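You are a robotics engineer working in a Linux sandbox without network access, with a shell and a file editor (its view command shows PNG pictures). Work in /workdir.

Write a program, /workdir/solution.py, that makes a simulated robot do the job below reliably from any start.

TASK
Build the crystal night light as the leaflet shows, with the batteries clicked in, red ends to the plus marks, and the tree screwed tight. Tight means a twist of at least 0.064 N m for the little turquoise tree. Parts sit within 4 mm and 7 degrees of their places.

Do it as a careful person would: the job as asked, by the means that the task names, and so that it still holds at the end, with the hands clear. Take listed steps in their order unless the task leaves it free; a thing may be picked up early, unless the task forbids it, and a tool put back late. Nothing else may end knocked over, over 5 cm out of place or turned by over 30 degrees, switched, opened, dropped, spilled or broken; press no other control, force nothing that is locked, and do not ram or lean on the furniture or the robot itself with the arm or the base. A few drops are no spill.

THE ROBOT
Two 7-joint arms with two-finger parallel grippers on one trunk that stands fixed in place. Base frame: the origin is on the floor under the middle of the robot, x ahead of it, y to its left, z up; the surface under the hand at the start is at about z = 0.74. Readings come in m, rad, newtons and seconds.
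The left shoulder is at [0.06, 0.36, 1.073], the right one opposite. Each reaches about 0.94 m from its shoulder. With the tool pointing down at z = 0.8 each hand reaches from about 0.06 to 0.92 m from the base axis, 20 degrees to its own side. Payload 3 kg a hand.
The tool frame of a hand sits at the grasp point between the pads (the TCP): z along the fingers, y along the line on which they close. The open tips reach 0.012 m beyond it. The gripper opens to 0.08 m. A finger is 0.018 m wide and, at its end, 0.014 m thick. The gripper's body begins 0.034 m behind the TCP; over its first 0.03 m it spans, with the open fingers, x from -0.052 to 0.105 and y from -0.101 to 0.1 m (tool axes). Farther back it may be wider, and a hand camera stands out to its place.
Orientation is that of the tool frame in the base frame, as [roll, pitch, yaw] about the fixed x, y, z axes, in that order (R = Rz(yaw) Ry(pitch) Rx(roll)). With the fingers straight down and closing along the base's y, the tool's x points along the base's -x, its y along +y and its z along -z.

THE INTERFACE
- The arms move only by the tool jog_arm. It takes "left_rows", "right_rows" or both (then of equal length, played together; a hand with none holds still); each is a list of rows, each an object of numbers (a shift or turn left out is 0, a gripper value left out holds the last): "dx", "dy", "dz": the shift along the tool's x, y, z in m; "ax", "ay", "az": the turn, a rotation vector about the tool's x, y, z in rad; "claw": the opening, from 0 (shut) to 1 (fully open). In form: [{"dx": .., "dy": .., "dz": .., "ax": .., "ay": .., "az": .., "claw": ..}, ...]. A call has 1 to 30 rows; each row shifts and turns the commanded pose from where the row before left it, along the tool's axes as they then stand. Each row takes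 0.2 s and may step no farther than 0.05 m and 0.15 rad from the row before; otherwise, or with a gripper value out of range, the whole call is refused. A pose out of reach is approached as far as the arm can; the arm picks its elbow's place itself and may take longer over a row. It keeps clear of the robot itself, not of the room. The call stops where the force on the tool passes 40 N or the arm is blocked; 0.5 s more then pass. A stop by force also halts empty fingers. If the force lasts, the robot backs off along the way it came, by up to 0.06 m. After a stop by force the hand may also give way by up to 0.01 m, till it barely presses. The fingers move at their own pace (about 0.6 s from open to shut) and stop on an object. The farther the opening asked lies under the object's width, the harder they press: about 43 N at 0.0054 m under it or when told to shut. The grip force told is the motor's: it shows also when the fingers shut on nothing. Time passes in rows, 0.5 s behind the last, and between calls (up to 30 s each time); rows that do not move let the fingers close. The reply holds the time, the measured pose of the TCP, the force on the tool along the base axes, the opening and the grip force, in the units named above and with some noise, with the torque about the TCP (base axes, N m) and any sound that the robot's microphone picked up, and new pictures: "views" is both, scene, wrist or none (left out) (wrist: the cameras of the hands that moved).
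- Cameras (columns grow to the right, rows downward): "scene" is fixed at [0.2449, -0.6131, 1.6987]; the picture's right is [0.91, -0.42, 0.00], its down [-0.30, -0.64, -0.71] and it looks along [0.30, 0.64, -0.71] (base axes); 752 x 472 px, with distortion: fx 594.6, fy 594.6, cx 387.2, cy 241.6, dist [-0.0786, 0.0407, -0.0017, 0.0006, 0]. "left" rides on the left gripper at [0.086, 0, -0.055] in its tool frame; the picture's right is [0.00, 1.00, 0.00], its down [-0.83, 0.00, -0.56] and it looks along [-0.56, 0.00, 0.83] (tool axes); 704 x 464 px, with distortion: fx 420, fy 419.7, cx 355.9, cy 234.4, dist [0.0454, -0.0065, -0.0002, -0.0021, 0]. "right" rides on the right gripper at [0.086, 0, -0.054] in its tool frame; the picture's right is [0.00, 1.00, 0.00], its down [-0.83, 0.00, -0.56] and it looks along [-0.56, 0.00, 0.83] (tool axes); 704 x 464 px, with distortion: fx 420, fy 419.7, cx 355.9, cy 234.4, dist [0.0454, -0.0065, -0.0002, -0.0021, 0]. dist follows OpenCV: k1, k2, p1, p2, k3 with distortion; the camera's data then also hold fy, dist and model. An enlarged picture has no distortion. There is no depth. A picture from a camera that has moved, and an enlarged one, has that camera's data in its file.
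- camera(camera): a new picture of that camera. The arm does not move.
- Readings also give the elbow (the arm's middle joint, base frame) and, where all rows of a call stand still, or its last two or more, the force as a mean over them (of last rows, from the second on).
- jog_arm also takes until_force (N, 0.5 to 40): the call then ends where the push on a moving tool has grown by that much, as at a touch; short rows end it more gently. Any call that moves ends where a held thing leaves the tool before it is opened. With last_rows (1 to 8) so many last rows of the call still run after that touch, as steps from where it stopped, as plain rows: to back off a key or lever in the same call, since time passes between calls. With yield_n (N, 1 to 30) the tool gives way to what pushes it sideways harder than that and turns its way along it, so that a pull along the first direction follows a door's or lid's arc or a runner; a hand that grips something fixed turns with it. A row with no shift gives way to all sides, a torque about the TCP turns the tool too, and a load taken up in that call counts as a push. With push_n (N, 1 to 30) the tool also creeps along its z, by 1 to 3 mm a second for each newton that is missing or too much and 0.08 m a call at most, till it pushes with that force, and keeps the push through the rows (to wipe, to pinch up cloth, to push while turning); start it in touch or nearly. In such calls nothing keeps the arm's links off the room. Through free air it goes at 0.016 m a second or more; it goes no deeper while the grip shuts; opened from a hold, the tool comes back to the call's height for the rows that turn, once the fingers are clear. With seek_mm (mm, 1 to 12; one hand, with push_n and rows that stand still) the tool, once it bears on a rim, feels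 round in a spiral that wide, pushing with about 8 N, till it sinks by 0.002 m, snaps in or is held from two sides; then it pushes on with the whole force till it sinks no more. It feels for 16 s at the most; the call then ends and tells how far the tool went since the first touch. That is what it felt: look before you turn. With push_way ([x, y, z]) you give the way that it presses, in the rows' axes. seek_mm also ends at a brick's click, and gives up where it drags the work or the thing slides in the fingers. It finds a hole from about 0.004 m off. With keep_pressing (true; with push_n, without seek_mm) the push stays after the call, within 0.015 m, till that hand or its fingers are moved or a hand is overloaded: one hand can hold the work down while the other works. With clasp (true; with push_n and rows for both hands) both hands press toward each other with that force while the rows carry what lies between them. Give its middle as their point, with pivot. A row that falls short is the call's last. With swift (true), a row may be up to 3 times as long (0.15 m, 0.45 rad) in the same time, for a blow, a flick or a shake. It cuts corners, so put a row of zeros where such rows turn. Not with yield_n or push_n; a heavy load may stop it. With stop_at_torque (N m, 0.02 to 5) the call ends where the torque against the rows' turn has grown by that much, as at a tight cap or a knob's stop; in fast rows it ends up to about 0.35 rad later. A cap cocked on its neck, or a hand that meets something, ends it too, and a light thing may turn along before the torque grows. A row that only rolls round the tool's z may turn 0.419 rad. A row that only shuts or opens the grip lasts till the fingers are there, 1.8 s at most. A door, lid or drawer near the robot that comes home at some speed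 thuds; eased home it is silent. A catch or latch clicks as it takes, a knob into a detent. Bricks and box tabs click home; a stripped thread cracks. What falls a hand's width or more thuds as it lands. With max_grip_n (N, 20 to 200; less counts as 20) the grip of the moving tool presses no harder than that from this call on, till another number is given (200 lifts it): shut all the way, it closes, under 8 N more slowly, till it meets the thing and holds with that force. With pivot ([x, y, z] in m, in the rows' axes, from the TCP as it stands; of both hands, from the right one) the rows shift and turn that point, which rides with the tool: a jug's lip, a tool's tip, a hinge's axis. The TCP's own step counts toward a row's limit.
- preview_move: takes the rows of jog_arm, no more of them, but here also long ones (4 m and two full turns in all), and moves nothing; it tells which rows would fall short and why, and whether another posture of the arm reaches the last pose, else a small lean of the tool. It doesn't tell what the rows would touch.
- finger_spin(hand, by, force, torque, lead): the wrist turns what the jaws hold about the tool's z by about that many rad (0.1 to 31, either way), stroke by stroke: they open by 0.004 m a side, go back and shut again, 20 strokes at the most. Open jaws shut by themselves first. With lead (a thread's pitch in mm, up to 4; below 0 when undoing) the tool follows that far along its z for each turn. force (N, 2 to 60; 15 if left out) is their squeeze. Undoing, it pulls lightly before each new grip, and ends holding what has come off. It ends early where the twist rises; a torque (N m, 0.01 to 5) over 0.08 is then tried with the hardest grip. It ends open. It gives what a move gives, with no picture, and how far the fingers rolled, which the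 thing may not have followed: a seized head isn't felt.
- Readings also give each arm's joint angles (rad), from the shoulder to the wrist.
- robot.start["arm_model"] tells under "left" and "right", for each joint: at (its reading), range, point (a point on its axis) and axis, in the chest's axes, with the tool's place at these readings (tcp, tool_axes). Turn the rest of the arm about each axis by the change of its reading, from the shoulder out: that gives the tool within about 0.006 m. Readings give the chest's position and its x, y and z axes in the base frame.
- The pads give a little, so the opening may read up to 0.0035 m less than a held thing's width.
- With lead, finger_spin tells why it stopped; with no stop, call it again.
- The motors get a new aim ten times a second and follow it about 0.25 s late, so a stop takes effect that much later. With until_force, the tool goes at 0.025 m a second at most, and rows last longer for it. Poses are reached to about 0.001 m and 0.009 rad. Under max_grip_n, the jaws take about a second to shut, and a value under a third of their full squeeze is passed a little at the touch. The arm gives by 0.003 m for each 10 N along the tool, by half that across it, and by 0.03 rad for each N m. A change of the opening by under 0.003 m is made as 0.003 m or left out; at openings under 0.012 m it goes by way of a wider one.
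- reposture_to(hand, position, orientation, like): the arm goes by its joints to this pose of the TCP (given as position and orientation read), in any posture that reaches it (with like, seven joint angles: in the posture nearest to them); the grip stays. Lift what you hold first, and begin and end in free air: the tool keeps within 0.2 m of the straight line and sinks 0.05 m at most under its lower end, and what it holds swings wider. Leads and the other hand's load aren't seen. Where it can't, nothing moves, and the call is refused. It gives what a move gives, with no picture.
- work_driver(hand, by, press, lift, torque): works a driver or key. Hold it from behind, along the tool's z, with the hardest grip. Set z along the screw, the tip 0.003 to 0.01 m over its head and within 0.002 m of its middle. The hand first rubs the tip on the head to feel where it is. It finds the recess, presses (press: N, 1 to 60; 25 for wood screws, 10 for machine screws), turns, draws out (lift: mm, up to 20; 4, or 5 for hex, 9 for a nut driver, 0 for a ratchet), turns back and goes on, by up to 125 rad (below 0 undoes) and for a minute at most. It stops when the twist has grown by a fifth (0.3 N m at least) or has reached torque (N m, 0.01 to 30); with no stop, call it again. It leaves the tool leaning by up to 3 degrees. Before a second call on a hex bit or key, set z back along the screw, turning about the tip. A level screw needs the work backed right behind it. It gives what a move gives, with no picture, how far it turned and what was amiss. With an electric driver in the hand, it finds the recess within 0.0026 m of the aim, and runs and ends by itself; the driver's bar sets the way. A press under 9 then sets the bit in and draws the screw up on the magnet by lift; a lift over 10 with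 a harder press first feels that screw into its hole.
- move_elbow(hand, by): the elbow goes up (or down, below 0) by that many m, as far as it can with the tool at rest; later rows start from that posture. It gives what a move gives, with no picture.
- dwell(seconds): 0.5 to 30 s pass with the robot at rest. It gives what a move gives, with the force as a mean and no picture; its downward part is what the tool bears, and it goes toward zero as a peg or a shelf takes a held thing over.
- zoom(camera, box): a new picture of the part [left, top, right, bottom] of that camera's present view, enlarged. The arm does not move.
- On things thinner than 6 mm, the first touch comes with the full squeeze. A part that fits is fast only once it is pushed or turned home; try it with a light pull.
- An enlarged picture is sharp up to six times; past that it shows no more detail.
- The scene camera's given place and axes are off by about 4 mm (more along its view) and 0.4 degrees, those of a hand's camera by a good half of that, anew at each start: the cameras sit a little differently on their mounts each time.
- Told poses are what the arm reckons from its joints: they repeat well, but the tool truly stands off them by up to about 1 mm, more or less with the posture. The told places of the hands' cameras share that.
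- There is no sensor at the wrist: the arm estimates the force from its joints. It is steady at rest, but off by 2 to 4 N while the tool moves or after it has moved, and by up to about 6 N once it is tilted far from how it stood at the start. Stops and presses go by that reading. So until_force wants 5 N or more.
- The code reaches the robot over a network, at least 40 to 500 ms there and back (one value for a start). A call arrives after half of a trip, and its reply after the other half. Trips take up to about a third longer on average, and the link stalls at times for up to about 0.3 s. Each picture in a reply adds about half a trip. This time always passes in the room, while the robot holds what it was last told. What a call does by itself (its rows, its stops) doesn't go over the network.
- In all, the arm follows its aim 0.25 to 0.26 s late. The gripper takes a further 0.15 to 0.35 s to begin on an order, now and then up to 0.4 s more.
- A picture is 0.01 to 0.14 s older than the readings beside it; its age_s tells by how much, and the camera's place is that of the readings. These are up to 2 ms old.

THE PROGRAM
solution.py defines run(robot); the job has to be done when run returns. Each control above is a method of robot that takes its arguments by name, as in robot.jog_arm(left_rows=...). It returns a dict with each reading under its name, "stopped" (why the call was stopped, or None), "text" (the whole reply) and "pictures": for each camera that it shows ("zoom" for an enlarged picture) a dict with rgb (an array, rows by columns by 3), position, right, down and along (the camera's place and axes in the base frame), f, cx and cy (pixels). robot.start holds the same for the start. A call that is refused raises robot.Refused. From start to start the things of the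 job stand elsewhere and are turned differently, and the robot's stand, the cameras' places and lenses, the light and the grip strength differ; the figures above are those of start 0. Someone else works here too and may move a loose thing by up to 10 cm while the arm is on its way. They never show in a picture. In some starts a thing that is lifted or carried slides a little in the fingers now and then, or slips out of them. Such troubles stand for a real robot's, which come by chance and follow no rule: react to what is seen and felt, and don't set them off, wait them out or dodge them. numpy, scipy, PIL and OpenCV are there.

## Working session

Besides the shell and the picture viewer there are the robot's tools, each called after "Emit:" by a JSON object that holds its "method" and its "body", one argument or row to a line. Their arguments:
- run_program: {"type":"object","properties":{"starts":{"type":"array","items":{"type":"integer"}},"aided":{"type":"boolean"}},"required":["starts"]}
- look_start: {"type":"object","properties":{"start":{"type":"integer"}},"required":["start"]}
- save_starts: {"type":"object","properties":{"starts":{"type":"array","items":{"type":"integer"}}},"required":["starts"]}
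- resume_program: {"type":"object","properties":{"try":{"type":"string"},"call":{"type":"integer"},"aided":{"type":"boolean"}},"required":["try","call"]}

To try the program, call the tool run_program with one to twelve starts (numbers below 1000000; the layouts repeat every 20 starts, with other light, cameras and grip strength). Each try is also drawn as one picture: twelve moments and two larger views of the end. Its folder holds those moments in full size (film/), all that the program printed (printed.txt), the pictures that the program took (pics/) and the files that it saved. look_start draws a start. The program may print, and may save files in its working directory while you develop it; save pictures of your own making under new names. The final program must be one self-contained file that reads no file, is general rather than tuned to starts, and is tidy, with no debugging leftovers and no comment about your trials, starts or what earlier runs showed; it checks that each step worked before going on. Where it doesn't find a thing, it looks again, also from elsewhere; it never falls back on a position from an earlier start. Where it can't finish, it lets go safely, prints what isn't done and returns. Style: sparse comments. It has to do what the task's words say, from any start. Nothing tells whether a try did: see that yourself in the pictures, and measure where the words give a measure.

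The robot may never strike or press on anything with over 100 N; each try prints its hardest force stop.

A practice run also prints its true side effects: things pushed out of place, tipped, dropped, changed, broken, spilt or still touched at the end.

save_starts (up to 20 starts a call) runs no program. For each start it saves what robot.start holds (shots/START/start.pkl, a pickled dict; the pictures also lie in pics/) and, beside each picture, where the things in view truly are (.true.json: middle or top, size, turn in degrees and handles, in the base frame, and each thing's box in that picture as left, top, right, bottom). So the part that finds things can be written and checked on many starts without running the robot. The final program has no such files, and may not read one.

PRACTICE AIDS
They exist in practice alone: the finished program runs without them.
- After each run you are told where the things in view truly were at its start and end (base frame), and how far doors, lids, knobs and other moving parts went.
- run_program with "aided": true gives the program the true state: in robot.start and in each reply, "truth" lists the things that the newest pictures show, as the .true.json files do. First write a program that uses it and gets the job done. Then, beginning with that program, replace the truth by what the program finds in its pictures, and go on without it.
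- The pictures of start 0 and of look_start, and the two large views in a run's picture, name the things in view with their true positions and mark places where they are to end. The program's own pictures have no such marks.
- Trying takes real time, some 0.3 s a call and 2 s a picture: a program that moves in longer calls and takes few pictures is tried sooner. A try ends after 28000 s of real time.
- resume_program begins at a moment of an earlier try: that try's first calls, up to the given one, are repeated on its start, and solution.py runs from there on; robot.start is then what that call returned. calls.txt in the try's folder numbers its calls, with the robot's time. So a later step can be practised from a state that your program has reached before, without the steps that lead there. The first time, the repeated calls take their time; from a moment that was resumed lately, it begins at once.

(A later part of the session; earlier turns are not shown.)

```bash
cd /workdir; wc src/*; cat src/e_scene.py
```

```text
   147    551   4081 src/a_geom.py
   248   1665  12134 src/b_vision.py
   181   1485  10366 src/c_parts.py
   225   1452  11756 src/d_arm.py
   294   1809  14963 src/e_scene.py
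   280   2110  16674 src/f_plan.py
   605   3428  30292 src/g_build.py
    91    722   6360 src/w_debug.py
  2071  13222 106626 total


# ---------------------------------------------------------------- finding things

@dataclass(eq=False)
class Thing:
    kind: Kind
    T: np.ndarray
    merit: float = 1.0

    @property
    def middle(self):
        return carry(self.T, self.kind.middle)

    def boxes(self, grow=0.0):
        return [Box(solid, self.T, grow) for solid in self.kind.solids]


def screens(things):
    """What can hide one thing from a camera: the others, unless they are clear."""
    return [box for thing in things if thing.kind not in (CASE, REST, STAND) for box in thing.boxes()]


def likeness(views, spots, poses, others=(), trust=0, blur=0):
    """For each pose, the share of the spots in sight that have their colour."""
    poses = np.array(poses)
    hits, seen = np.zeros((2, len(poses)))
    for colour, places in spots:
        points = np.einsum('nij,kj->nki', poses[:, :3, :3], places) + poses[:, None, :3, 3]
        for view in views:
            pixels = view.project(points)
            shown = view.frames(pixels) & pick_pixels(view.clear, pixels)
            for box in others:
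                shown &= ~box.hides(points, view.T[:3, 3])
            seen += shown.sum(1)
            hits += (shown * pick_pixels(view.colour(colour, blur), pixels)).sum(1)
    unseen = 0.15 * max(sum(len(places) for _, places in spots), 1)
    return (hits + trust * unseen) / (seen + unseen)


def sightings(views, kind, z, allowed, height, others):
    """Where the kind's first spot can be, if it is at the level z and the thing lies on a top this high."""
    places = []
    for view in views:
        points = view.on_plane(np.argwhere(view.colour(kind.spots[0][0]) & view.clear)[:, ::-1], z)
        points = points[allowed(kind, points, height)]
        places.append(points[view.sees(points, others)])
    cells, counts = np.unique(np.round(np.vstack(places)[:, :2] / (kind.pitch * MM)), axis=0, return_counts=True)
    cells = cells[counts >= 0.3 * np.percentile(np.r_[counts, 1], 90)]
    return np.column_stack([cells * kind.pitch * MM, np.full(len(cells), z)])


def guesses(views, kind, rest, table, allowed, others):
    """Poses to try for a thing that lies on a level top, and which of them rest on another thing."""
    spot = kind.spots[0][1][0]
    offsets = carry(rest, np.vstack([points for _, points in kind.spots])) - carry(rest, spot)
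    step = np.clip(kind.pitch * MM / np.linalg.norm(offsets[:, :2], axis=1).max() / DEG, 2.5, 20)
    poses, raised = [], []
    for height in np.array(kind.heights) * MM:
        lift = height - kind.heights[0] * MM
        places = sightings(views, kind, table + height + carry(rest, spot)[2], allowed, lift, others)
        for yaw in np.arange(*kind.yaws, step):
            poses.append(pinned(spot, places, (turn(Z, yaw * DEG) @ rest)[:3, :3]))
            raised.append(np.full(len(places), lift > 0))
    return np.concatenate(poses), np.concatenate(raised)


def wild_guesses(views, kind, table, allowed, others):
    """Poses that are tilted in any way: random ones that have crept up on the kind's colours."""
    chance, (colour, spots) = np.random.default_rng(0), kind.spots[0]
    size = np.linalg.norm(kind.skin - spots[0], axis=1).max()
    places = np.vstack([sightings(views, kind, table + z, allowed, max(z - size, 0), others)
                        for z in np.arange(4 * MM, size + 70 * MM, 2 * kind.pitch * MM)])
    if not len(places):
        return np.zeros((0, 4, 4))
    odds = likeness(views, [(colour, spots[:1])], pinned(spots[0], places, np.eye(3)), blur=2) ** 8 + 1e-9
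    turns = Rotation.from_euler('ZYZ', chance.random((20000, 3)) * (360, kind.steepest, 360), degrees=True).as_matrix()
    poses = pinned(spots[0], chance.choice(places, len(turns), p=odds / odds.sum()), turns)
    poses = poses[np.argsort(-likeness(views, kind.spots, poses, blur=8))[:300:2]]
    for blur in np.geomspace(10, 1, 14):
        steps = chance.normal(size=(30 * len(poses), 6)) * chance.random((30 * len(poses), 1)) * blur * MM
        steps[::30] = 0
        turns = Rotation.from_rotvec(steps[:, 3:] * 2 / size).as_matrix()
        trials = np.repeat(poses, 30, 0) @ pinned(kind.middle, kind.middle + steps[:, :3], turns)
        best = likeness(views, kind.spots, trials, blur=blur).reshape(-1, 30).argmax(1)
        poses = trials[30 * np.arange(len(poses)) + best]
    return poses


def merit(views, kind, T, others, trust=0):
    return likeness(views, kind.spots, [T], others, trust)[0] * agreement(views, kind.shapes, T, 1.5 * MM, others, trust)


def refine(views, kind, T, raised, others, finest=(2, 1.5)):
    reach, raised = max(kind.pitch, 4), raised and (kind is not TREE or 0.1 < lean_of(T) < 3)
    play = leeway(reach, 5, 6, 8) if raised else leeway(reach, 0, 0, 8)
    T = fit(views, kind.shapes, T, pose(carry(T, kind.middle)), play, (reach, reach / 2, *finest), others)
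    return along(T[:3, 3], T[:3, 2]) if kind.is_round else T


def best_twin(views, kind, T, raised, others, finest=(2, 1.5)):
    """The pose refined, and turned the way round that the views bear out."""
    poses = [refine(views, kind, twin, raised, others, finest) for twin in kind.lookalikes(T)]
    if len(poses) == 1:
        return poses[0]
    shares = [agreement(views, kind.shapes, T, finest[-1] * MM, others) for T in poses]
    shares[0] += 0.1 * bool(kind.marks)
    if kind.marks: log('twins', kind.name, np.array(shares), likeness(views, kind.marks, poses, others))
    return poses[np.argmax(shares + likeness(views, kind.marks, poses, others))]


def wrong_way_round(view, thing, others=()):
    shares = likeness([view], thing.kind.marks, thing.kind.lookalikes(thing.T), others)
    if thing.kind.marks: log('marks', thing.kind.name, shares)
    return shares.max() > shares[0] + 0.25


def locate(views, kind, table, allowed, others):
    """Whatever looks like this kind and lies level."""
    found = []
    size = np.ptp(kind.skin, axis=0).min()
    for rest in kind.rests:
        poses, raised = guesses(views, kind, rest, table, allowed, others)
        scores = likeness(views, kind.spots, poses) - 0.04 * raised
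        middles = poses[:, :3, :3] @ kind.middle + poses[:, :3, 3]
        for _ in range(2 * kind.count + 1):
            if scores.max(initial=0) < 0.4:
                break
            best = np.argmax(scores)
            scores[np.linalg.norm(middles - middles[best], axis=1) < max(size, 25 * MM)] = 0
            T = best_twin(views, kind, poses[best], raised[best], others)
            found.append(Thing(kind, T, merit(views, kind, T, others) - 0.04 * raised[best]))
    return found


def locate_fallen(views, kind, table, allowed, others):
    """Whatever looks like this kind and leans in any way."""
    poses = wild_guesses(views, kind, table, allowed, others)
    poses = poses[(likeness(views, kind.spots, poses) > 0.4) & (poses[:, 2, 2] > np.cos(kind.steepest * DEG))]
    shares = [merit(views, kind, T, others) for T in poses]
    found = []
    for T in poses[np.argsort(shares)[::-1][:12]]:
        T = refine(views, kind, refine(views, kind, T, True, others, (4, 2)), True, others)
        T = best_twin(views, kind, T, True, others)
        found.append(Thing(kind, T, merit(views, kind, T, others) - 0.1))
    return found


def find_border(views, table, lines):
    """Of these parallel lines on the table's level, the first along which the colour changes."""
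    lines = lines + table * Z
    steps = []
    for view in views:
        pixels = view.project(lines)
        colours = np.where((view.frames(pixels) & pick_pixels(view.clear, pixels))[..., None],
                           pick_pixels(view.rgb, pixels), np.nan)
        steps.append(np.abs(colours[4:] - colours[:-4]).max(-1))
    rows = [row[np.isfinite(row)] for row in np.hstack(steps)]
    strength = np.array([np.percentile(row, 33) if len(row) > 12 else 0 for row in rows])
    if strength.max() < 6:
        return None
    first = np.argmax(strength > max(5, 0.4 * strength.max()))
    return lines[2 + first + np.argmax(strength[first:first + 5]), 0]


class Scene:
    """The table and what is on it."""

    def __init__(self):
        self.table = 0.74
        self.front, self.left = 0.2, 0.5
        self.fixed = []
        self.loose = []
        self.carrier = None
        self.fitted = []

    @property
    def things(self):
        return self.fixed + self.loose + ([self.carrier] if self.carrier else []) + self.fitted

    def of(self, kind):
        return [thing for thing in self.loose if thing.kind is kind]

    def lamp(self):
        """The room that the cover and the crystals will take up."""
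        base = next(thing for thing in [self.carrier] + self.fitted if thing.kind is BASE)
        return Thing(LAMP, base.T)

    def screens(self, without=None):
        return screens([thing for thing in self.things if thing is not without])

    def obstacles(self, without=None):
        wall = Box(grid((-500, 1500), (10, 300), (0, 2000)), shift(y=self.left))
        return [wall] + [box for thing in self.things if thing is not without for box in thing.boxes()]

    def clearance(self, points, room, boxes):
        """For each set of points, the least spare room from the table and the boxes."""
        spare = (points[..., 2] - self.table - room).min(-1)
        by_axis = np.ascontiguousarray(points.swapaxes(1, 2))
        low, high = by_axis.min(2), by_axis.max(2)
        for box in boxes:
            gaps = np.maximum(box.corners.min(0) - high, low - box.corners.max(0)).max(1)
            near = np.flatnonzero(gaps - np.max(room) < np.minimum(spare, 0.03))
            spare[near] = np.minimum(spare[near], (box.gap(points[near]) - room).min(-1))
        return spare

    def allowed(self, kind, points, height=0):
        """Whether these points are over the kind's part of the table, with something to rest on at that height."""
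        x, y = points[:, 0] - self.front, self.left - points[:, 1]
        inside = (x > -0.01) & (x < 0.6) & (y > -0.01) & (y < (1.1 if kind in (LEAFLET, STAND) else 0.82))
        if height:
            below = points * (1, 1, 0) + (self.table + height) * Z
            tops = [box for thing in self.things for box in thing.boxes()
                    if thing.kind not in (LEAFLET, CASE) and box.corners[:, 2].max() > self.table + height - 7 * MM]
            inside &= np.any([box.gap(below) < 15 * MM for box in tops], 0)
        return inside

    def brink(self, x):
        """How far these places reach into the strip from which a thing may roll off the table."""
        return np.maximum(self.front + 0.22 - np.asarray(x), 0)

    def propped(self, thing):
        """Whether the thing may rest on another one."""
        if all(abs(lean_of(thing.T) - lean_of(rest)) > 3 * DEG for rest in thing.kind.rests):
            return True
        points = carry(thing.T, thing.kind.skin)
        return any(box.gap(points * (1, 1, 0) + (self.table + MM) * Z).min() < MM
                   for other in self.things if other is not thing and other.kind not in (LEAFLET, BATTERY, CRYSTAL, TREE)
                   and other.kind is not thing.kind for box in other.boxes())

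    def find_borders(self, views):
        front = find_border(views, self.table, grid(range(520, 100, -1), range(-100, 450, 10), [0]).reshape(420, -1, 3))
        left = find_border(views, self.table,
                           grid(range(300, 800, 10), range(400, 800), [0]).reshape(50, -1, 3).swapaxes(0, 1))
        if front is None or left is None:
            raise Trouble("the table's edges are not seen")
        self.front, self.left = front[0], left[1]

    def sift(self, candidates, count, least):
        """The best of these that take no other thing's place."""
        found = []
        for thing in sorted(candidates, key=lambda thing: -thing.merit):
            core = thing.middle + 0.6 * (carry(thing.T, thing.kind.skin) - thing.middle)
            rivals = [box for other in self.things + found if other.kind is thing.kind for box in other.boxes()]
            if thing.merit > least and self.allowed(thing.kind, thing.middle[None])[0] and \
                    all(box.gap(core).min() >= 0 for box in rivals):
                found.append(thing)
        return found[:count]

    def search(self, views, kind, count, least=0.25):
        """Up to so many things of this kind."""
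        clues = (views, kind, self.table, self.allowed, self.screens())
        found = self.sift(locate(*clues), count, least) if count else []
        if kind.holds and sum(thing.merit > 0.5 for thing in found) < count:
            found = self.sift(found + locate_fallen(*clues), count, least)
            log('fallen', kind.name, *[f'{t.merit:.2f} {np.round(t.middle / MM)} L{lean_of(t.T) / DEG:.0f}' for t in found])
        return found

    def move_carrier(self, T):
        change = T @ inv(self.carrier.T)
        for thing in [self.carrier] + self.fitted:
            thing.T = rigid(change @ thing.T)

    def gone(self, views, thing):
        """Whether the views show that the thing is no longer in its place."""
        others = self.screens(thing)
        T = refine(views, thing.kind, thing.T, False, others)
        DBG.setdefault('gone', []).append(f'{thing.kind.name[:3]} {merit(views, thing.kind, T, others, trust=1):.2f}/{apart(T, thing.T) / MM:.0f}')
        return apart(T, thing.T) > 6 * MM or merit(views, thing.kind, T, others, trust=1) < 0.22

    def missing(self, kind, load=None):
        return kind.count - sum(thing.kind.name == kind.name for thing in self.things + [load] if thing)

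    def update(self, views, load=None):
        """Finds the loose things anew. What is not seen again stays an obstacle, without merit."""
        earlier, self.loose = self.loose, []
        for kind, least in ((LEAFLET, 0.3), (STAND, 0.55)):
            self.fixed += self.search(views, kind, self.missing(kind, load), least)
        if self.carrier:
            kind, others = self.carrier.kind, self.screens(self.carrier)
            T = refine(views, kind, self.carrier.T, False, others)
            if merit(views, kind, T, others, trust=1) < 0.35:
                rivals = locate(views, kind, self.table, self.allowed, screens(self.fixed))
                T = max(rivals + [Thing(kind, T, merit(views, kind, T, others))], key=lambda thing: thing.merit).T
            self.move_carrier(T)
        else:
            self.carrier = next(iter(self.search(views, BASE, 1, 0.2)), None)
        self.fitted = [thing for thing in self.fitted if thing.kind is not CRYSTAL or not self.gone(views, thing)]
        for kind in (BLOCK, REST, COVER, CASE, BOARD, TREE, BATTERY, CRYSTAL):
            missing = self.missing(kind, load)
            found = self.search(views, kind, missing)
            lost = [Thing(kind, thing.T, 0) for thing in earlier if thing.kind is kind
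                    and all(apart(thing.T, other.T) > 12 * MM for other in found)]
            self.loose += (found + lost)[:missing]
```

```bash
cd /workdir; cat src/f_plan.py
```

```text
# ---------------------------------------------------------------- planning

HOVER = 60 * MM
READY = np.array((0.2, -0.1, 0, 2.0, 0, 1.5, -0.8))
# goals: poses for the thing; rise: how high over them it arrives; slack: how far the fingers open there;
# stroke: how far the hand has to roll there; risks: a cost for each goal.
Errand = namedtuple('Errand', 'goals rise leans slack stroke risks')
# grasp: the tool in the thing's frame; posture: that of the arm over the thing.
Plan = namedtuple('Plan', 'cost planner thing errand grasp width opening posture')
# A push along the table with shut fingers. tool: where it begins; stroke: its way.
Sweep = namedtuple('Sweep', 'cost planner thing tool stroke posture')


def grasps(thing, leans):
    """Tool poses that hold the thing, with its width there and their cost."""
    options = []
    up = Z if any(map(lean_of, thing.kind.rests)) else thing.T[:3, 2]
    middles = carry(thing.T, [np.array(hold.middle) * MM for hold in thing.kind.holds])
    for hold, middle in zip(thing.kind.holds, middles):
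        if middle[2] < middles[:, 2].max() - 9 * MM:
            continue
        for line in np.vstack([hold.lines, np.negative(hold.lines)]) @ thing.T[:3, :3].T:
            for lean in np.array(leans) * DEG if abs(line[2]) < 0.4 else []:
                z = carry(turn(line, lean), unit(line * (line @ up) - up))
                depth = min((hold.reach - 9 * abs(np.sin(lean))) * MM / np.cos(lean) - TIP, -2 * MM)
                tool = pose(middle + depth * z, np.column_stack([np.cross(line, z), line, z]))
                seen_end_on = np.linalg.norm((inv(thing.T) @ tool @ CAMERA)[:2, 3]) < 45 * MM
                options.append((tool, hold.width * MM, hold.cost + 3 * seen_end_on))
    tools, widths, cost = (np.array([option[k] for option in options]) for k in range(3))
    if options:
        body = hand_points(tools, widths)[:, HAND_SIDE == 0]
        free = np.min([box.gap(body).min(1) for box in thing.boxes()], 0) > 0
        return tools[free], widths[free], cost[free]
    return tools, widths, cost


def pushed(thing, point, step, count):
    """The poses that a push at this point takes a large thing through; off its middle, it turns."""
    poses = [thing.T]
    for place in point + np.outer(range(count), step):
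        lever = (place - carry(poses[-1], thing.kind.middle)) * (1, 1, 0)
        angle = np.cross(lever, step)[2] / (0.08 ** 2 + lever @ lever)
        poses.append(flat(place + step, angle) @ pose(-place) @ poses[-1])
    return poses


def raised(poses, height):
    return shift(z=height) @ poses


class Planner:
    """Chooses grasps, postures and ways for one arm that keep clear of the scene and of the other arm."""

    def __init__(self, arm, other, scene):
        self.arm, self.scene, self.chain = arm, scene, arm.chain
        self.bounds = other.parked_boxes()
        self.shunned = []
        self.chance = np.random.default_rng(0)

    def obstacles(self, without=None):
        return self.scene.obstacles(without) + self.bounds

    def hand_room(self, tools, widths, boxes):
        return self.scene.clearance(hand_points(tools, widths), HAND_ROOM, boxes + [self.chain.column])

    def arm_room(self, q, boxes):
        return np.minimum(self.scene.clearance(self.chain.balls(q), self.chain.ball_radii, boxes), self.chain.own_room(q))

    def crowding(self, tools, widths, boxes):
        """A cost for the hand at these poses and just over them; endless where it does not fit."""
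        cost = np.full(len(tools), np.inf)
        fits = self.hand_room(tools, widths, boxes) > -0.3 * MM
        if fits.any():
            room = np.minimum(*[self.hand_room(backed(tools[fits], d), widths[fits], boxes) for d in (9 * MM, HOVER)])
            tilt = np.arccos(np.clip(-tools[fits, 2, 2], -1, 1))
            cost[fits] = np.where((room > 0) & (tilt < 70 * DEG), 2.5 * np.exp(-room / (3 * MM)) + 2 * tilt, np.inf)
        return cost

    def postures(self, lows, highs, boxes, stroke=0):
        """For pairs of tool poses, the best posture at the high one that goes on to the low one, and its cost."""
        chain, seeds = self.chain, self.chain.seeds(lows)
        n = seeds.shape[1]
        q, reached = chain.solve(np.repeat(lows, n, 0), seeds.reshape(-1, 7))
        cost, live = np.full(len(q), np.inf), np.flatnonzero(reached)
        if len(live):
            q[live], fine = chain.solve(highs[live // n], q[live])
            stops = [q[live]]
            for roll in (0, stroke) if stroke else (0,):
                stop, reached = chain.solve(lows[live // n] @ turn(Z, roll), stops[-1], as_jogged=True)
                stops, fine = stops + [stop], fine & reached
            room = np.min([self.arm_room(stop, boxes) for stop in stops], 0) - 12 * MM
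            effort = np.max([chain.strain(stop) for stop in stops], 0) + 0.5 * np.abs(stops[1] - stops[0]).max(1)
            for shunned in self.shunned:
                effort += 3 * (np.abs(stops[0] - shunned).max(1) < 0.35)
            cost[live] = np.where(fine & (room > 0), effort + 2 * np.exp(-np.abs(room) / 0.015), np.inf)
        cost = cost.reshape(-1, n)
        return q.reshape(-1, n, 7)[np.arange(len(lows)), cost.argmin(1)], cost.min(1)

    def rate(self, tools, highs, widths, boxes, stroke=0):
        """Postures and costs for the hand at these poses."""
        keys = np.round(np.column_stack([tools[:, :3].reshape(-1, 12), widths]), 4) + 0.0
        _, first, back = np.unique(keys, axis=0, return_index=True, return_inverse=True)
        cost = np.max([self.crowding(tools[first] @ turn(Z, roll), widths[first], boxes)
                       for roll in np.linspace(0, stroke, 7 if stroke else 1)], 0)
        q, fits = np.zeros((len(first), 7)), np.isfinite(cost)
        if fits.any():
            q[fits], extra = self.postures(tools[first[fits]], highs[first[fits]], boxes, stroke)
            cost[fits] += extra
        return q[back.ravel()], cost[back.ravel()]

    def plan(self, thing, errand):
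        """The best way to take the thing, so that it can then be set on one of the errand's goals."""
        boxes = self.obstacles(thing)
        tools, widths, cost = grasps(thing, errand.leans)
        if not len(tools) or not errand.goals:
            return None
        tools, widths, cost = np.tile(tools, (2, 1, 1)), np.tile(widths, 2), np.r_[cost, cost + 1.5]
        openings = np.minimum(widths + np.repeat((16 * MM, 5 * MM), len(widths) // 2), 0.08)
        starts, extra = self.rate(tools, backed(tools, HOVER), openings, boxes)
        cost = cost + extra
        order = np.argsort(cost)[:np.isfinite(cost).sum()]
        best = None
        for batch in np.array_split(order, len(order) // 16 + 1):
            if not len(batch) or best and best.cost < cost[batch[0]] + 1.5:
                break
            i, j = np.array(list(product(batch, range(len(errand.goals))))).T
            held = inv(thing.T) @ tools[i]
            ends = np.array(errand.goals)[j] @ held
            stops, extra = self.rate(ends, raised(ends, errand.rise), widths[i] + errand.slack, boxes, errand.stroke)
            total = cost[i] + extra + errand.risks[j] + 0.15 * np.abs(stops - starts[i]).sum(1)
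            k = np.argmin(total)
            if total[k] < (best.cost if best else np.inf):
                best = Plan(total[k], self, thing, errand, held[k], widths[i[k]], openings[i[k]], starts[i[k]])
        return best

    def deliveries(self, load, errand):
        """The goals that the thing in the fingers can be set on, best first, each with the posture over it."""
        if not errand.goals:
            return []
        ends = np.array(errand.goals) @ inv(load.T)
        widths = np.full(len(ends), self.arm.width + errand.slack)
        stops, cost = self.rate(ends, raised(ends, errand.rise), widths, self.obstacles(), errand.stroke)
        order = np.argsort(cost + errand.risks + 0.15 * np.abs(stops - self.arm.q).sum(1))
        return [(errand.goals[k], stops[k]) for k in order if np.isfinite(cost[k])]

    def elbowroom(self, thing, spots):
        """How far these places lie from other things: as they are, and with the tall ones counted wider."""
        scene = self.scene
        boxes = [box for other in scene.things + [scene.lamp()] if other is not thing for box in other.boxes()]
        gaps = np.array([box.gap(spots) for box in boxes])
        heights = [max(box.corners[:, 2].max() - scene.table, np.ptp(thing.kind.skin[:, 2]), 0.04) for box in boxes]
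        return gaps.min(0), (gaps - 0.4 * (np.array(heights)[:, None] - 0.04)).min(0)

    def free_run(self, thing, paths):
        """For how many of their steps these points of the thing can go on without meeting anything."""
        room = np.min([box.gap(paths).min(1) for box in self.obstacles(thing)], 0)
        return np.cumprod((room > min(room[0], 0) - 2.5 * MM) & (paths[..., 0].min(1) > self.scene.front + 0.02)).sum()

    def straight_pushes(self, thing):
        """Start, stroke and cost of pushes that bring a hemmed-in thing toward the open."""
        points, lengths = carry(thing.T, thing.kind.skin), np.linspace(0, 44 * MM, 12)
        for way in unit(ring(1, 0, n=48)):
            n = self.free_run(thing, points + lengths[:, None, None] * way)
            if n < 5:
                continue
            gains = self.elbowroom(thing, thing.middle + np.outer((lengths[n - 1], 2 * lengths[n - 1]), way))[1]
            start = thing.middle + (((points - thing.middle) @ way).min() - 2 * MM) * way
            for side in (0, -5, 5):
                yield start + side * MM * np.cross(Z, way), (lengths[n - 1] + 2 * MM) * way, abs(side) / 5 - 100 * gains.mean()

    def open_poses(self, thing):
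        """Poses round about in which the thing, lying as it does, could be taken."""
        scene, boxes = self.scene, self.obstacles(thing)
        spots = thing.middle + grid(range(-200, 201, 40), range(-200, 201, 40), [0])
        poses = np.array([T @ pose(-thing.middle) @ thing.T for spot in spots for T in spun(pose(spot), 18)])
        points = thing.kind.skin[::9] @ poses[:, :3, :3].swapaxes(1, 2) + poses[:, None, :3, 3] + 10 * MM * Z
        poses = poses[(scene.clearance(points, 0, boxes) > 4 * MM) & (points[..., 0].min(1) > scene.front + 0.02)]
        held, widths, _ = grasps(thing, (-67, -55, 55, 67))
        tools = (poses[:, None] @ inv(thing.T) @ held).reshape(-1, 4, 4)
        cost = self.rate(tools, backed(tools, HOVER), np.tile(widths + 16 * MM, len(poses)), boxes)[1]
        return poses[(cost.reshape(len(poses), len(held)) < 4.5).any(1)]

    def turning_pushes(self, case):
        """Start, stroke and cost of pushes that slide and turn the lying case till its knob can be got at."""
        corners = case.kind.solids[0]
        goals = np.array([carry(T, corners) for T in self.open_poses(case)])
        if not len(goals):
            return
        frame = flat(case.middle, np.arctan2(case.T[1, 2], case.T[0, 2]))
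        places = [((x, -58.3 * side, 0), side * Y) for x in (-68, -10, 48) for side in (-1, 1)]
        places += [((x, y, 0), -np.sign(x) * X) for x in (-82, 62.5) for y in (-50, 50)]
        for (place, normal), slant in product(places, (0, -20, 20)):
            point, way = carry(frame, np.array(place) * MM), carry(pose(axes=frame[:3, :3]) @ turn(Z, slant * DEG), normal)
            poses = pushed(case, point, 5 * MM * way, 12)
            n = self.free_run(case, np.array([carry(T, case.kind.skin) for T in poses]))
            if n > 4:
                off = np.linalg.norm(goals - carry(poses[n - 1], corners), axis=2).mean(1).min()
                yield point - 9 * MM * way, (5 * n + 4) * MM * way, 300 * off + self.chance.random()

    def sweep(self, thing):
        """The best push for a thing that the fingers cannot get at."""
        options, big = [], thing.kind is CASE and lean_of(thing.T) > 1
        stances = ((32, 30), (42, 30), (24, 48), (32, 48), (0, 100), (14, 100)) if big else ((0, 3), (15, 3), (30, 3))
        for start, stroke, cost in (self.turning_pushes if big else self.straight_pushes)(thing):
            way = unit(stroke)
            for turned, (lean, height), sense in product(spun(turn(Z, np.arctan2(way[1], way[0])), 4), stances, (-1, 1)):
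                tool = turned @ turn(Y, sense * lean * DEG) @ DOWN
                tip = carry(tool, slab(9, 14, TIP / MM, TIP / MM))
                tool[:3, 3] = start - (tip @ way).max() * way
                tool[2, 3] = self.scene.table + height * MM - tip[:, 2].min()
                options.append((tool, stroke, cost + height / 25))
        if not options:
            return None
        tools, strokes, cost = map(np.array, zip(*options))
        for share in (0.5, 1):
            ahead = tools.copy()
            ahead[:, :3, 3] += share * strokes
            cost = cost + 0.3 * self.crowding(ahead, np.zeros(len(tools)), self.obstacles(thing))
        starts, extra = self.rate(tools, backed(tools, HOVER), np.zeros(len(tools)), self.obstacles())
        k = np.argmin(cost + extra)
        return Sweep(cost[k] + extra[k], self, thing, tools[k], strokes[k], starts[k]) if cost[k] + extra[k] < np.inf else None

    def free_spots(self, thing, radius, count):
        """The roomiest places on the table for the thing, those near it first."""
        scene = self.scene
        spots = grid(range(70, 420, 12), range(-650, -120, 12), [5]) + (scene.front, scene.left, scene.table)
        gaps, room = np.array(self.elbowroom(thing, spots)) - radius
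        cramped = np.maximum(0.33 - np.linalg.norm((spots - self.chain.points[0])[:, :2], axis=1), 0)
        way = np.linalg.norm(spots - thing.middle, axis=1)
        score = np.minimum(room, 0.035) - 0.03 * way - 0.3 * cramped - 0.15 * scene.brink(spots[:, 0])
        score[(gaps < 8 * MM) | (spots[:, 0] < scene.front + radius + 0.03)] = -1
        chosen = []
        while len(chosen) < count and score.max() > -1:
            chosen.append(spots[np.argmax(score)] - 5 * MM * Z)
            score[np.linalg.norm(spots - chosen[-1], axis=1) < 0.07] = -1
        return chosen

    def load_room(self, tools, load, boxes):
        points = carry(load.T, load.kind.skin) @ tools[:, :3, :3].swapaxes(1, 2) + tools[:, None, :3, 3]
        return self.scene.clearance(points, 0, boxes + [self.chain.column])

    def passable(self, stops, load, boxes, margin, overhang):
        """Whether the way through these postures keeps clear; it may be tight near its two ends only."""
        q = np.vstack([np.linspace(a, b, int(np.abs(b - a).max() / 0.03) + 3) for a, b in zip(stops, stops[1:])])
        tools = self.chain.tools(q)
        room = np.minimum(self.hand_room(tools, self.arm.width, boxes), self.arm_room(q, boxes))
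        if load:
            room = np.minimum(room, self.load_room(tools, load, boxes))
            ahead = tools[:, 0] @ np.r_[load.middle, 1]
            if not overhang and ahead.min() < min(ahead[0], ahead[-1], self.scene.front + 0.09) - 15 * MM:
                return False
        way = 0.9 * MM * np.arange(len(q))
        return (room > np.minimum(np.minimum(room[0] + way, room[-1] + way[::-1]), margin) - 2 * MM).all()

    def detours(self, start, goal):
        """Postures to pass between two others: none, then ever higher ones, then ones off to any side."""
        yield []
        between = np.linspace(start, goal, 5)
        tools, levels = self.chain.tools(between), []
        for height in tools[[0, -1], 2, 3].min() + np.array((0.03, 0.06, 0.1, 0.15, 0.21, 0.28)):
            tools[:, 2, 3] = np.maximum(tools[:, 2, 3], height)
            levels.append(self.chain.solve(tools, between)[0])
            for chosen in ([2], [1], [3], [0], [4], [1, 3], [0, 4], [0, 2, 4], [0, 1, 2, 3, 4]):
                yield list(levels[-1][chosen])
        for k in range(120):
            vias = levels[k % len(levels)][::2] + self.chance.normal(0, [[0.04], [0.25], [0.04]], (3, 7))
            vias[1] += self.chance.random() * (READY - vias[1])
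            yield list(np.clip(vias, self.chain.low + 0.06, self.chain.high - 0.06))

    def route(self, goal, load):
        """Postures that lead to the goal: with room to spare and the load over the table, if that can be had."""
        boxes = self.obstacles()
        for margin, overhang in ((18 * MM, False), (18 * MM, True), (8 * MM, True))[not load:]:
            for vias in self.detours(self.arm.q, goal):
                if self.passable([self.arm.q, *vias, goal], load, boxes, margin, overhang):
                    if overhang and load: log('overhang', margin)
                    return [*vias, goal]
        raise Stuck('there is no clear way')
```

```bash
cd /workdir; sed -n 1,320p src/g_build.py
```

```text
# ---------------------------------------------------------------- the job

# Heights over the seat in mm: where a part arrives, where it can first touch, and from where on it may sit tight.
# Then the forces that press it home, and how far the fingers open to leave it.
Fitting = namedtuple('Fitting', 'over entry snug pushes slack')
FITTINGS = {
    BATTERY: Fitting(38, 12, 7.5, (14, 20, 26), 0), BOARD: Fitting(35, 7, 2.5, (12,), 12),
    COVER: Fitting(60, 26, 2.5, (12,), 12), CRYSTAL: Fitting(42, 8, 4, (12,), 10),
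    TREE: Fitting(45, 10, 6.5, (5,), 12), CASE: Fitting(150, 50, 3, (8,), 12),
}
STEPS = [BATTERY] * 3 + [BOARD, COVER] + [CRYSTAL] * 4 + [TREE, CASE]
SLIGHT_LEANS = (0, -10, 10, -20, 20)
STEEP_LEANS = (-67, -61, -55, -48, -40, -32, -24, 24, 32, 40, 48, 55, 61, 67)
OUTLOOK = (0.19, 0.34, 0.5, 6)
STROKE = 1.6
HELP = 3.5
MOST_MOVES, MOST_SETBACKS = 60, 14


def camera_over(x, y, z, pitch):
    """The tool pose for a camera at this place, looking down and so many degrees ahead."""
    return shift(x, y, z) @ turn(Y, (34.2 - pitch) * DEG) @ DOWN @ pose(-CAMERA[:3, 3])


class Builder:
    def __init__(self, robot):
        self.robot = robot
        self.scene = Scene()
        left, right = Arm(robot, 'left'), Arm(robot, 'right')
        self.main, self.helper = Planner(left, right, self.scene), Planner(right, left, self.scene)
        self.planner, self.arm = self.main, left
        self.load = None
        self.grip, self.load_width = pose(), 0.0
        self.aim = self.arm.q
        self.hover = 0.0
        self.clearings = 0

    # ---- moving and looking

    def carried(self):
        return Thing(self.load.kind, self.arm.T @ self.load.T)

    def travel(self, q):
        self.aim, self.hover = q, 0.0
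        for stop in self.planner.route(q, self.load):
            self.arm.swing(stop)
            self.check_grip()
        self.hover = self.arm.T[2, 3]

    def use(self, planner):
        """Hands the work over to this planner's arm."""
        if planner is not self.planner:
            self.travel(self.arm.parked)
            self.planner, self.arm, self.hover = planner, planner.arm, 0.0
        if not self.arm.calibrated:
            self.calibrate(self.overview([(0.13, 0.5, 0.42, 10)]))

    def visit(self, tools):
        """Goes to the first of these poses that can be had with room to spare."""
        tools, boxes = np.array(tools), self.planner.obstacles()
        q, cost = self.planner.postures(tools, tools, boxes)
        good = (cost < 4) & (self.planner.hand_room(tools, self.arm.width, boxes) > 15 * MM)
        if self.load:
            good &= self.planner.load_room(tools, self.load, boxes) > 20 * MM
        if good.any():
            self.travel(q[np.argmax(good)])
        return good.any()

    def overview(self, stations):
        scene, views = self.scene, []
        corner = np.array([scene.front, scene.left, scene.table])
        for ahead, aside, height, pitch in stations:
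            if self.visit([camera_over(*corner + (ahead + d, -aside, height), pitch - 150 * min(d, 0))
                           for d in (0, 0.04, -0.04, -0.08, -0.12)]):
                view = self.arm.look(self.carried().boxes() if self.load else [])
                pixels = view.project(grid(range(50, 400, 8), range(-600, -30, 8), [0]) + corner)
                pixels = pixels[view.frames(pixels) & pick_pixels(view.clear, pixels)]
                if len(pixels) > 100:
                    grey = np.median(pick_pixels(view.rgb, pixels), 0)
                    view.balance(grey)
                    self.arm.grey = self.arm.grey * grey / grey.mean()
                views.append(view)
        return views

    def survey(self, elsewhere=0):
        stations = np.array([(0.13, 0.24, 0.48, 12), (0.3, 0.2, 0.48, 18), (0.27, 0.52, 0.48, 12), (0.13, 0.58, 0.48, 12)])
        stations += np.array([(0, 0, 0, 0), (0.06, 0.07, -0.06, -8), (-0.03, -0.04, 0.05, 0)])[elsewhere % 3]
        if abs(self.arm.T[1, 3] - self.scene.left) > 0.4:
            stations = stations[::-1]
        views = self.overview(stations)
        self.scene.update(views, self.load)
        return views

    def close_view(self, distance, yaw, lean):
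        """A view of the base or its cover from about this distance and direction, if the arm can go there."""
        aims = [pose(self.scene.carrier.middle) @ turn(Z, yaw * k * DEG) @ turn(Y, lean * k * DEG) @ DOWN
                @ pose(-CAMERA[:3, 3] - (distance + d) * CAMERA[:3, 2]) for d in (0, 0.06) for k in (1, 0.7, 0.4)]
        return [self.arm.look()] if self.visit(aims) else []

    def calibrate(self, far_views):
        """Finds how the camera truly sits on the hand, from views of the base or its cover."""
        base, others = self.scene.carrier, self.scene.screens(self.scene.carrier)
        close = [view for station in ((0.17, 0, -22), (0.15, 70, 0), (0.15, -70, 0), (0.24, 0, 20))
                 for view in self.close_view(*station)]
        far, near = ([(view, edges) for view in views if (edges := own_edges(view, base.kind.shapes, base.T, others))]
                     for views in (far_views, close))
        if len(near) < max(len(close) - 1, 2):
            raise Trouble(f'the {base.kind.name} is not where it was')
        mount, T, worst = fit_mount(far + near, CAMERA, base.T)
        log('calibration', step_of(inv(CAMERA) @ mount) / MM, step_of(inv(base.T) @ T) / MM, len(far), len(near), round(worst / MM, 1))
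        if worst > 4 * MM:
            raise Trouble(f'the views of the {base.kind.name} disagree')
        for view in far_views:
            view.T = view.tool @ mount
        self.arm.mount, self.arm.calibrated = mount, True
        self.scene.move_carrier(T)

    def prepare(self, elsewhere):
        self.helper.arm.swing(self.helper.arm.parked)
        self.arm.mount = CAMERA @ shift(z=(0, 7, -7)[elsewhere % 3] * MM)
        self.scene.find_borders(self.overview([(0.17, 0.18, 0.47, 0), (0.3, 0.16, 0.47, 15)]))
        views = self.survey(elsewhere)
        if not self.scene.carrier:
            raise Trouble('the base is not seen')
        self.calibrate(views)
        self.scene.fixed, self.scene.loose = [], []
        self.scene.update(views)
        self.scene.find_borders(views)
        if any(self.scene.missing(kind) for kind in (LEAFLET, STAND, BLOCK, REST)):
            self.survey(elsewhere + 1)

    def inspect(self, views, thing, anew=False):
        """Corrects a loose thing's pose from close views; anew, also which way round it lies."""
        kind, others, propped = thing.kind, self.scene.screens(thing), self.scene.propped(thing)
        T = (best_twin if anew else refine)(views, kind, thing.T, propped, others, (1.5, 0.8, 0.6))
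        share = agreement(views, kind.shapes, T, 0.5 * MM, others)
        latest = agreement(views[-1:], kind.shapes, T, MM, others)
        log('inspect', kind.name, propped, np.array([share, latest]), change(thing, T))
        if min(share, latest) < 0.35:
            thing.merit = 0
            raise Trouble(f'the {kind.name} is not where it was')
        thing.T = T

    def glance(self):
        """Looks whether everything is still in its place, and surveys the table if not."""
        scene = self.scene
        views = self.overview([OUTLOOK])
        things = [scene.carrier] + scene.loose + [thing for thing in scene.fitted if thing.kind is CRYSTAL]
        DBG['gone'] = []
        changed = not views or any(thing.merit and scene.gone(views, thing) for thing in things)
        log('glance', changed, *[g for g in DBG['gone'] if changed or float(g[4:8]) < 0.45 or int(g[9:]) > 2])
        if changed:
            self.survey()

    def check_carrier(self, view, slack, least):
        carrier = self.scene.carrier
        others = self.scene.screens(carrier) + (screens([self.carried()]) if self.load else [])
        T = fit([view], carrier.kind.shapes, carrier.T, carrier.T, leeway(slack, 0, 0, slack),
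                (2 * slack, slack, 1, 0.6), others)
        share = agreement([view], carrier.kind.shapes, T, MM, others)
        log('carrier', round(share, 2), change(carrier, T))
        if share < least or wrong_way_round(view, Thing(carrier.kind, T), others):
            raise Trouble(f'the {carrier.kind.name} is not where it was')
        self.scene.move_carrier(T)

    def check_crystals(self):
        """A crystal that leans in its socket counts as loose again."""
        scene = self.scene
        for view in self.close_view(0.26, 0, 30):
            self.check_carrier(view, 3, 0.4)
            for thing in [thing for thing in scene.fitted if thing.kind is CRYSTAL]:
                others = scene.screens(thing)
                poses = [fit([view], CRYSTAL.shapes, thing.T @ tilt, thing.T, leeway(0.7, 0.5, 6, 10), (5, 3, 1.5, 1), others)
                         for tilt in [pose()] + [turn(axis, 14 * DEG) for axis in unit(ring(1, 0, n=6))]]
                shares = [agreement([view], CRYSTAL.shapes, T, MM, others) for T in poses]
                T = poses[np.argmax(np.add(shares, [0.15 * (lean_of(T) < 6 * DEG) for T in poses]))]
                log('upright', np.array(shares), step_of(inv(thing.T) @ T) / leeway(1, 1, 1, 1))
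                if lean_of(T) > 6 * DEG and max(shares) > 0.5:
                    scene.fitted.remove(thing)
                    scene.loose.append(Thing(CRYSTAL, T))

    def slipped(self):
        return self.load and self.arm.width < self.load_width - 6 * MM

    def check_grip(self):
        if self.slipped():
            name, self.load = self.load.kind.name, None
            raise Trouble(f'the {name} slipped out of the fingers')

    def measure_load(self, view):
        """Measures how the thing lies in the fingers, also after a slide. Tells whether it is seen there."""
        def option(start, reaches):
            held = inv(tool) @ fit([view], load.kind.shapes, start, tool, play, reaches)
            share = agreement([view], load.kind.shapes, tool @ held, MM, wanted=wanted)
            step = step_of(held @ inv(self.grip)) / leeway(1, 1, 1, 1)
            slide, sideways = np.linalg.norm(step), np.linalg.norm(tool[:2, :3] @ step[:3])
            return share - 0.012 * slide - 0.025 * max(sideways - 1.5, 0), share, slide, held

        self.check_grip()
        load, tool = self.load, self.arm.T
        play = np.array([3 * MM, 0.5 * MM, 1.5 * MM, 0.5 * DEG, 4 * DEG, 1.5 * DEG])
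        wanted = len(visible_outline(view, load.kind.shapes, tool @ self.grip, ())[0])
        options = [option(tool @ load.T, (0.8, 0.6))]
        for sag, swing in product((0, 6 * MM, 12 * MM), np.array((0, -12, 12, -26, 26)) * DEG):
            options.append(option(raised(tool @ turn(Y, swing) @ self.grip, -sag), (6, 3, 1.5, 0.8, 0.6)))
            if options[-1][0] > np.clip(load.merit - 0.11, 0.66, 0.75):
                break
        log('options', np.array([o[:3] for o in options[:2]]).ravel())
        _, share, slide, held = max(options, key=lambda option: option[0])
        log('load', load.kind.name, round(share, 2), step_of(held @ inv(self.grip)) / leeway(1, 1, 1, 1), len(options) if len(options) > 2 else '')
        if share > 0.4:
            load.T, load.merit, self.grip = held, share, held if slide > 4 else self.grip
        return share > 0.4

    def check_load(self, view):
        if not self.measure_load(view) or wrong_way_round(view, self.carried()):
            raise Misfit(f'the {self.load.kind.name} is not in the fingers as it was taken')

    # ---- what to move where

    def to_do(self):
        done = [thing.kind.name for thing in self.scene.fitted + [self.scene.carrier] if thing]
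        return [kind for k, kind in enumerate(STEPS) if done.count(kind.name) <= STEPS[:k].count(kind)]

    def due(self):
        return next(iter(self.to_do()), None)

    def seats(self, kind):
        """The free seats for this kind, on the base or the cover."""
        if kind is BATTERY:
            seats = [along((0, y * MM, BATTERY_SEAT * MM), X) @ turn(Z, roll * DEG) for y in BAYS for roll in (0, -10, 10)]
        elif kind is CRYSTAL:
            seats = [T for x, y in SOCKETS for T in spun(flat(np.array((x, y, COVER_TOP - SOCKET_DEPTH)) * MM, np.pi / 2), 6)]
        else:
            height, order = {BOARD: (BOARD_SEAT, 1), COVER: (PLINTH, 4), TREE: (BOSS_TOP, 24), CASE: (0, 4)}[kind]
            seats = spun(shift(z=height * MM), order)
        seats = [self.scene.carrier.T @ T for T in seats]
        free = [T for T in seats if all(apart(T, other.T) > 10 * MM for other in self.scene.fitted if other.kind is kind)]
        return free[:3] if kind is BATTERY and len(free) == len(seats) else free

    def to_seat(self, thing):
        fitting, lying = FITTINGS[thing.kind], lean_of(thing.T) > 0.5
        special = {TREE: (), CRYSTAL: (-24, -32, -40)} if lying else {TREE: (0,)}
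        seats, leans = self.seats(thing.kind), special.get(thing.kind, SLIGHT_LEANS)
        stroke = STROKE if thing.kind is TREE else 0
        return Errand(seats, fitting.over * MM, leans, fitting.slack * MM, stroke, np.zeros(len(seats)))

    def to_table(self, thing, *more_rests, places=4):
        """Errands that leave the thing in a roomy place, standing rather than lying."""
        for rest in thing.kind.rests + more_rests:
            middle = carry(rest, thing.kind.middle) * (1, 1, 0)
            radius = np.linalg.norm((carry(rest, thing.kind.skin) - middle)[:, :2], axis=1).max()
            spots = self.main.free_spots(thing, radius, places)
            goals = [T @ pose(-middle) @ rest for spot in spots for T in spun(pose(spot), 12)]
            tipping = abs(lean_of(rest) - lean_of(thing.T)) > 0.5
            leans = STEEP_LEANS if tipping else SLIGHT_LEANS + (-32, 32)
            risks = 20 * self.scene.brink([goal[0, 3] for goal in goals])
            yield Errand(goals, 45 * MM, leans, 12 * MM, 0, risks - risks.min(initial=np.inf))

    def best_plan(self, moves):
        """The cheapest plan for any of these things and errands. The helper steps in only where that pays."""
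        plans = [plan for move in moves if (plan := self.main.plan(*move))]
        if all(plan.cost > HELP + 2 for plan in plans):
            plans += [plan._replace(cost=plan.cost + HELP) for move in moves if (plan := self.helper.plan(*move))]
        return min(plans, key=lambda plan: plan.cost, default=None)

    def handy(self, thing):
        """Whether the job could go on with the thing lying like this."""
        self.scene.loose.append(thing)
        if thing.kind is self.due():
            better = [errand for errand, rest in zip(self.to_table(thing), thing.kind.rests)
                      if lean_of(rest) < lean_of(thing.T) - 0.5]
            moves = [(thing, errand) for errand in [self.to_seat(thing), *better]]
        else:
            moves = [(part, errand) for part in self.scene.of(self.due())
                     for errand in [self.to_seat(part), *self.to_table(part)]]
        possible = any(planner.plan(*move) for planner in (self.main, self.helper) for move in moves)
        self.scene.loose.remove(thing)
        return possible

    def aside(self, things):
        """A plan that moves one of these things to a roomy place."""
        rounds = zip(*[[(thing, errand) for errand in self.to_table(thing)] for thing in things])
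        return next(filter(None, map(self.best_plan, rounds)), None)

    def clear_lamp(self):
        """A plan for a part that would be hard to get at once the lamp stands tall beside it."""
        scene, lamp = self.scene, self.scene.lamp()
        for thing in scene.of(TREE) + scene.of(CRYSTAL):
            if thing.merit and apart(pose(thing.middle), lamp.T) < 0.19:
                scene.fixed.append(lamp)
                later = self.aside([thing])
                scene.fixed.remove(lamp)
                now = (not later or later.cost > 7) and self.aside([thing])
                if now and (not later or later.cost > now.cost + 2):
                    return now
        return None

    def choose(self, kind):
        """A plan for the part that is due, or else for one that is in the way."""
        def for_itself():
            return self.best_plan([(thing, self.to_seat(thing)) for thing in wanted]) or self.aside(wanted)

        if kind is COVER and self.clearings < 3 and (plan := self.clear_lamp()):
            self.clearings += 1
            return plan
        wanted = [thing for thing in self.scene.of(kind) if thing.merit]
        if not wanted:
            raise Trouble(f'no {kind.name} is seen')
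        plan = for_itself()
        neighbours = [other for other in self.scene.loose if other.kind.holds and other.merit and other not in wanted]
        neighbours.sort(key=lambda other: min(box.gap(thing.middle) for thing in wanted for box in other.boxes()))
        for other in [] if plan else neighbours[:4]:
            self.scene.loose.remove(other)
            freed = for_itself()
            self.scene.loose.append(other)
            plan = freed and self.aside([other])
            if plan:
```

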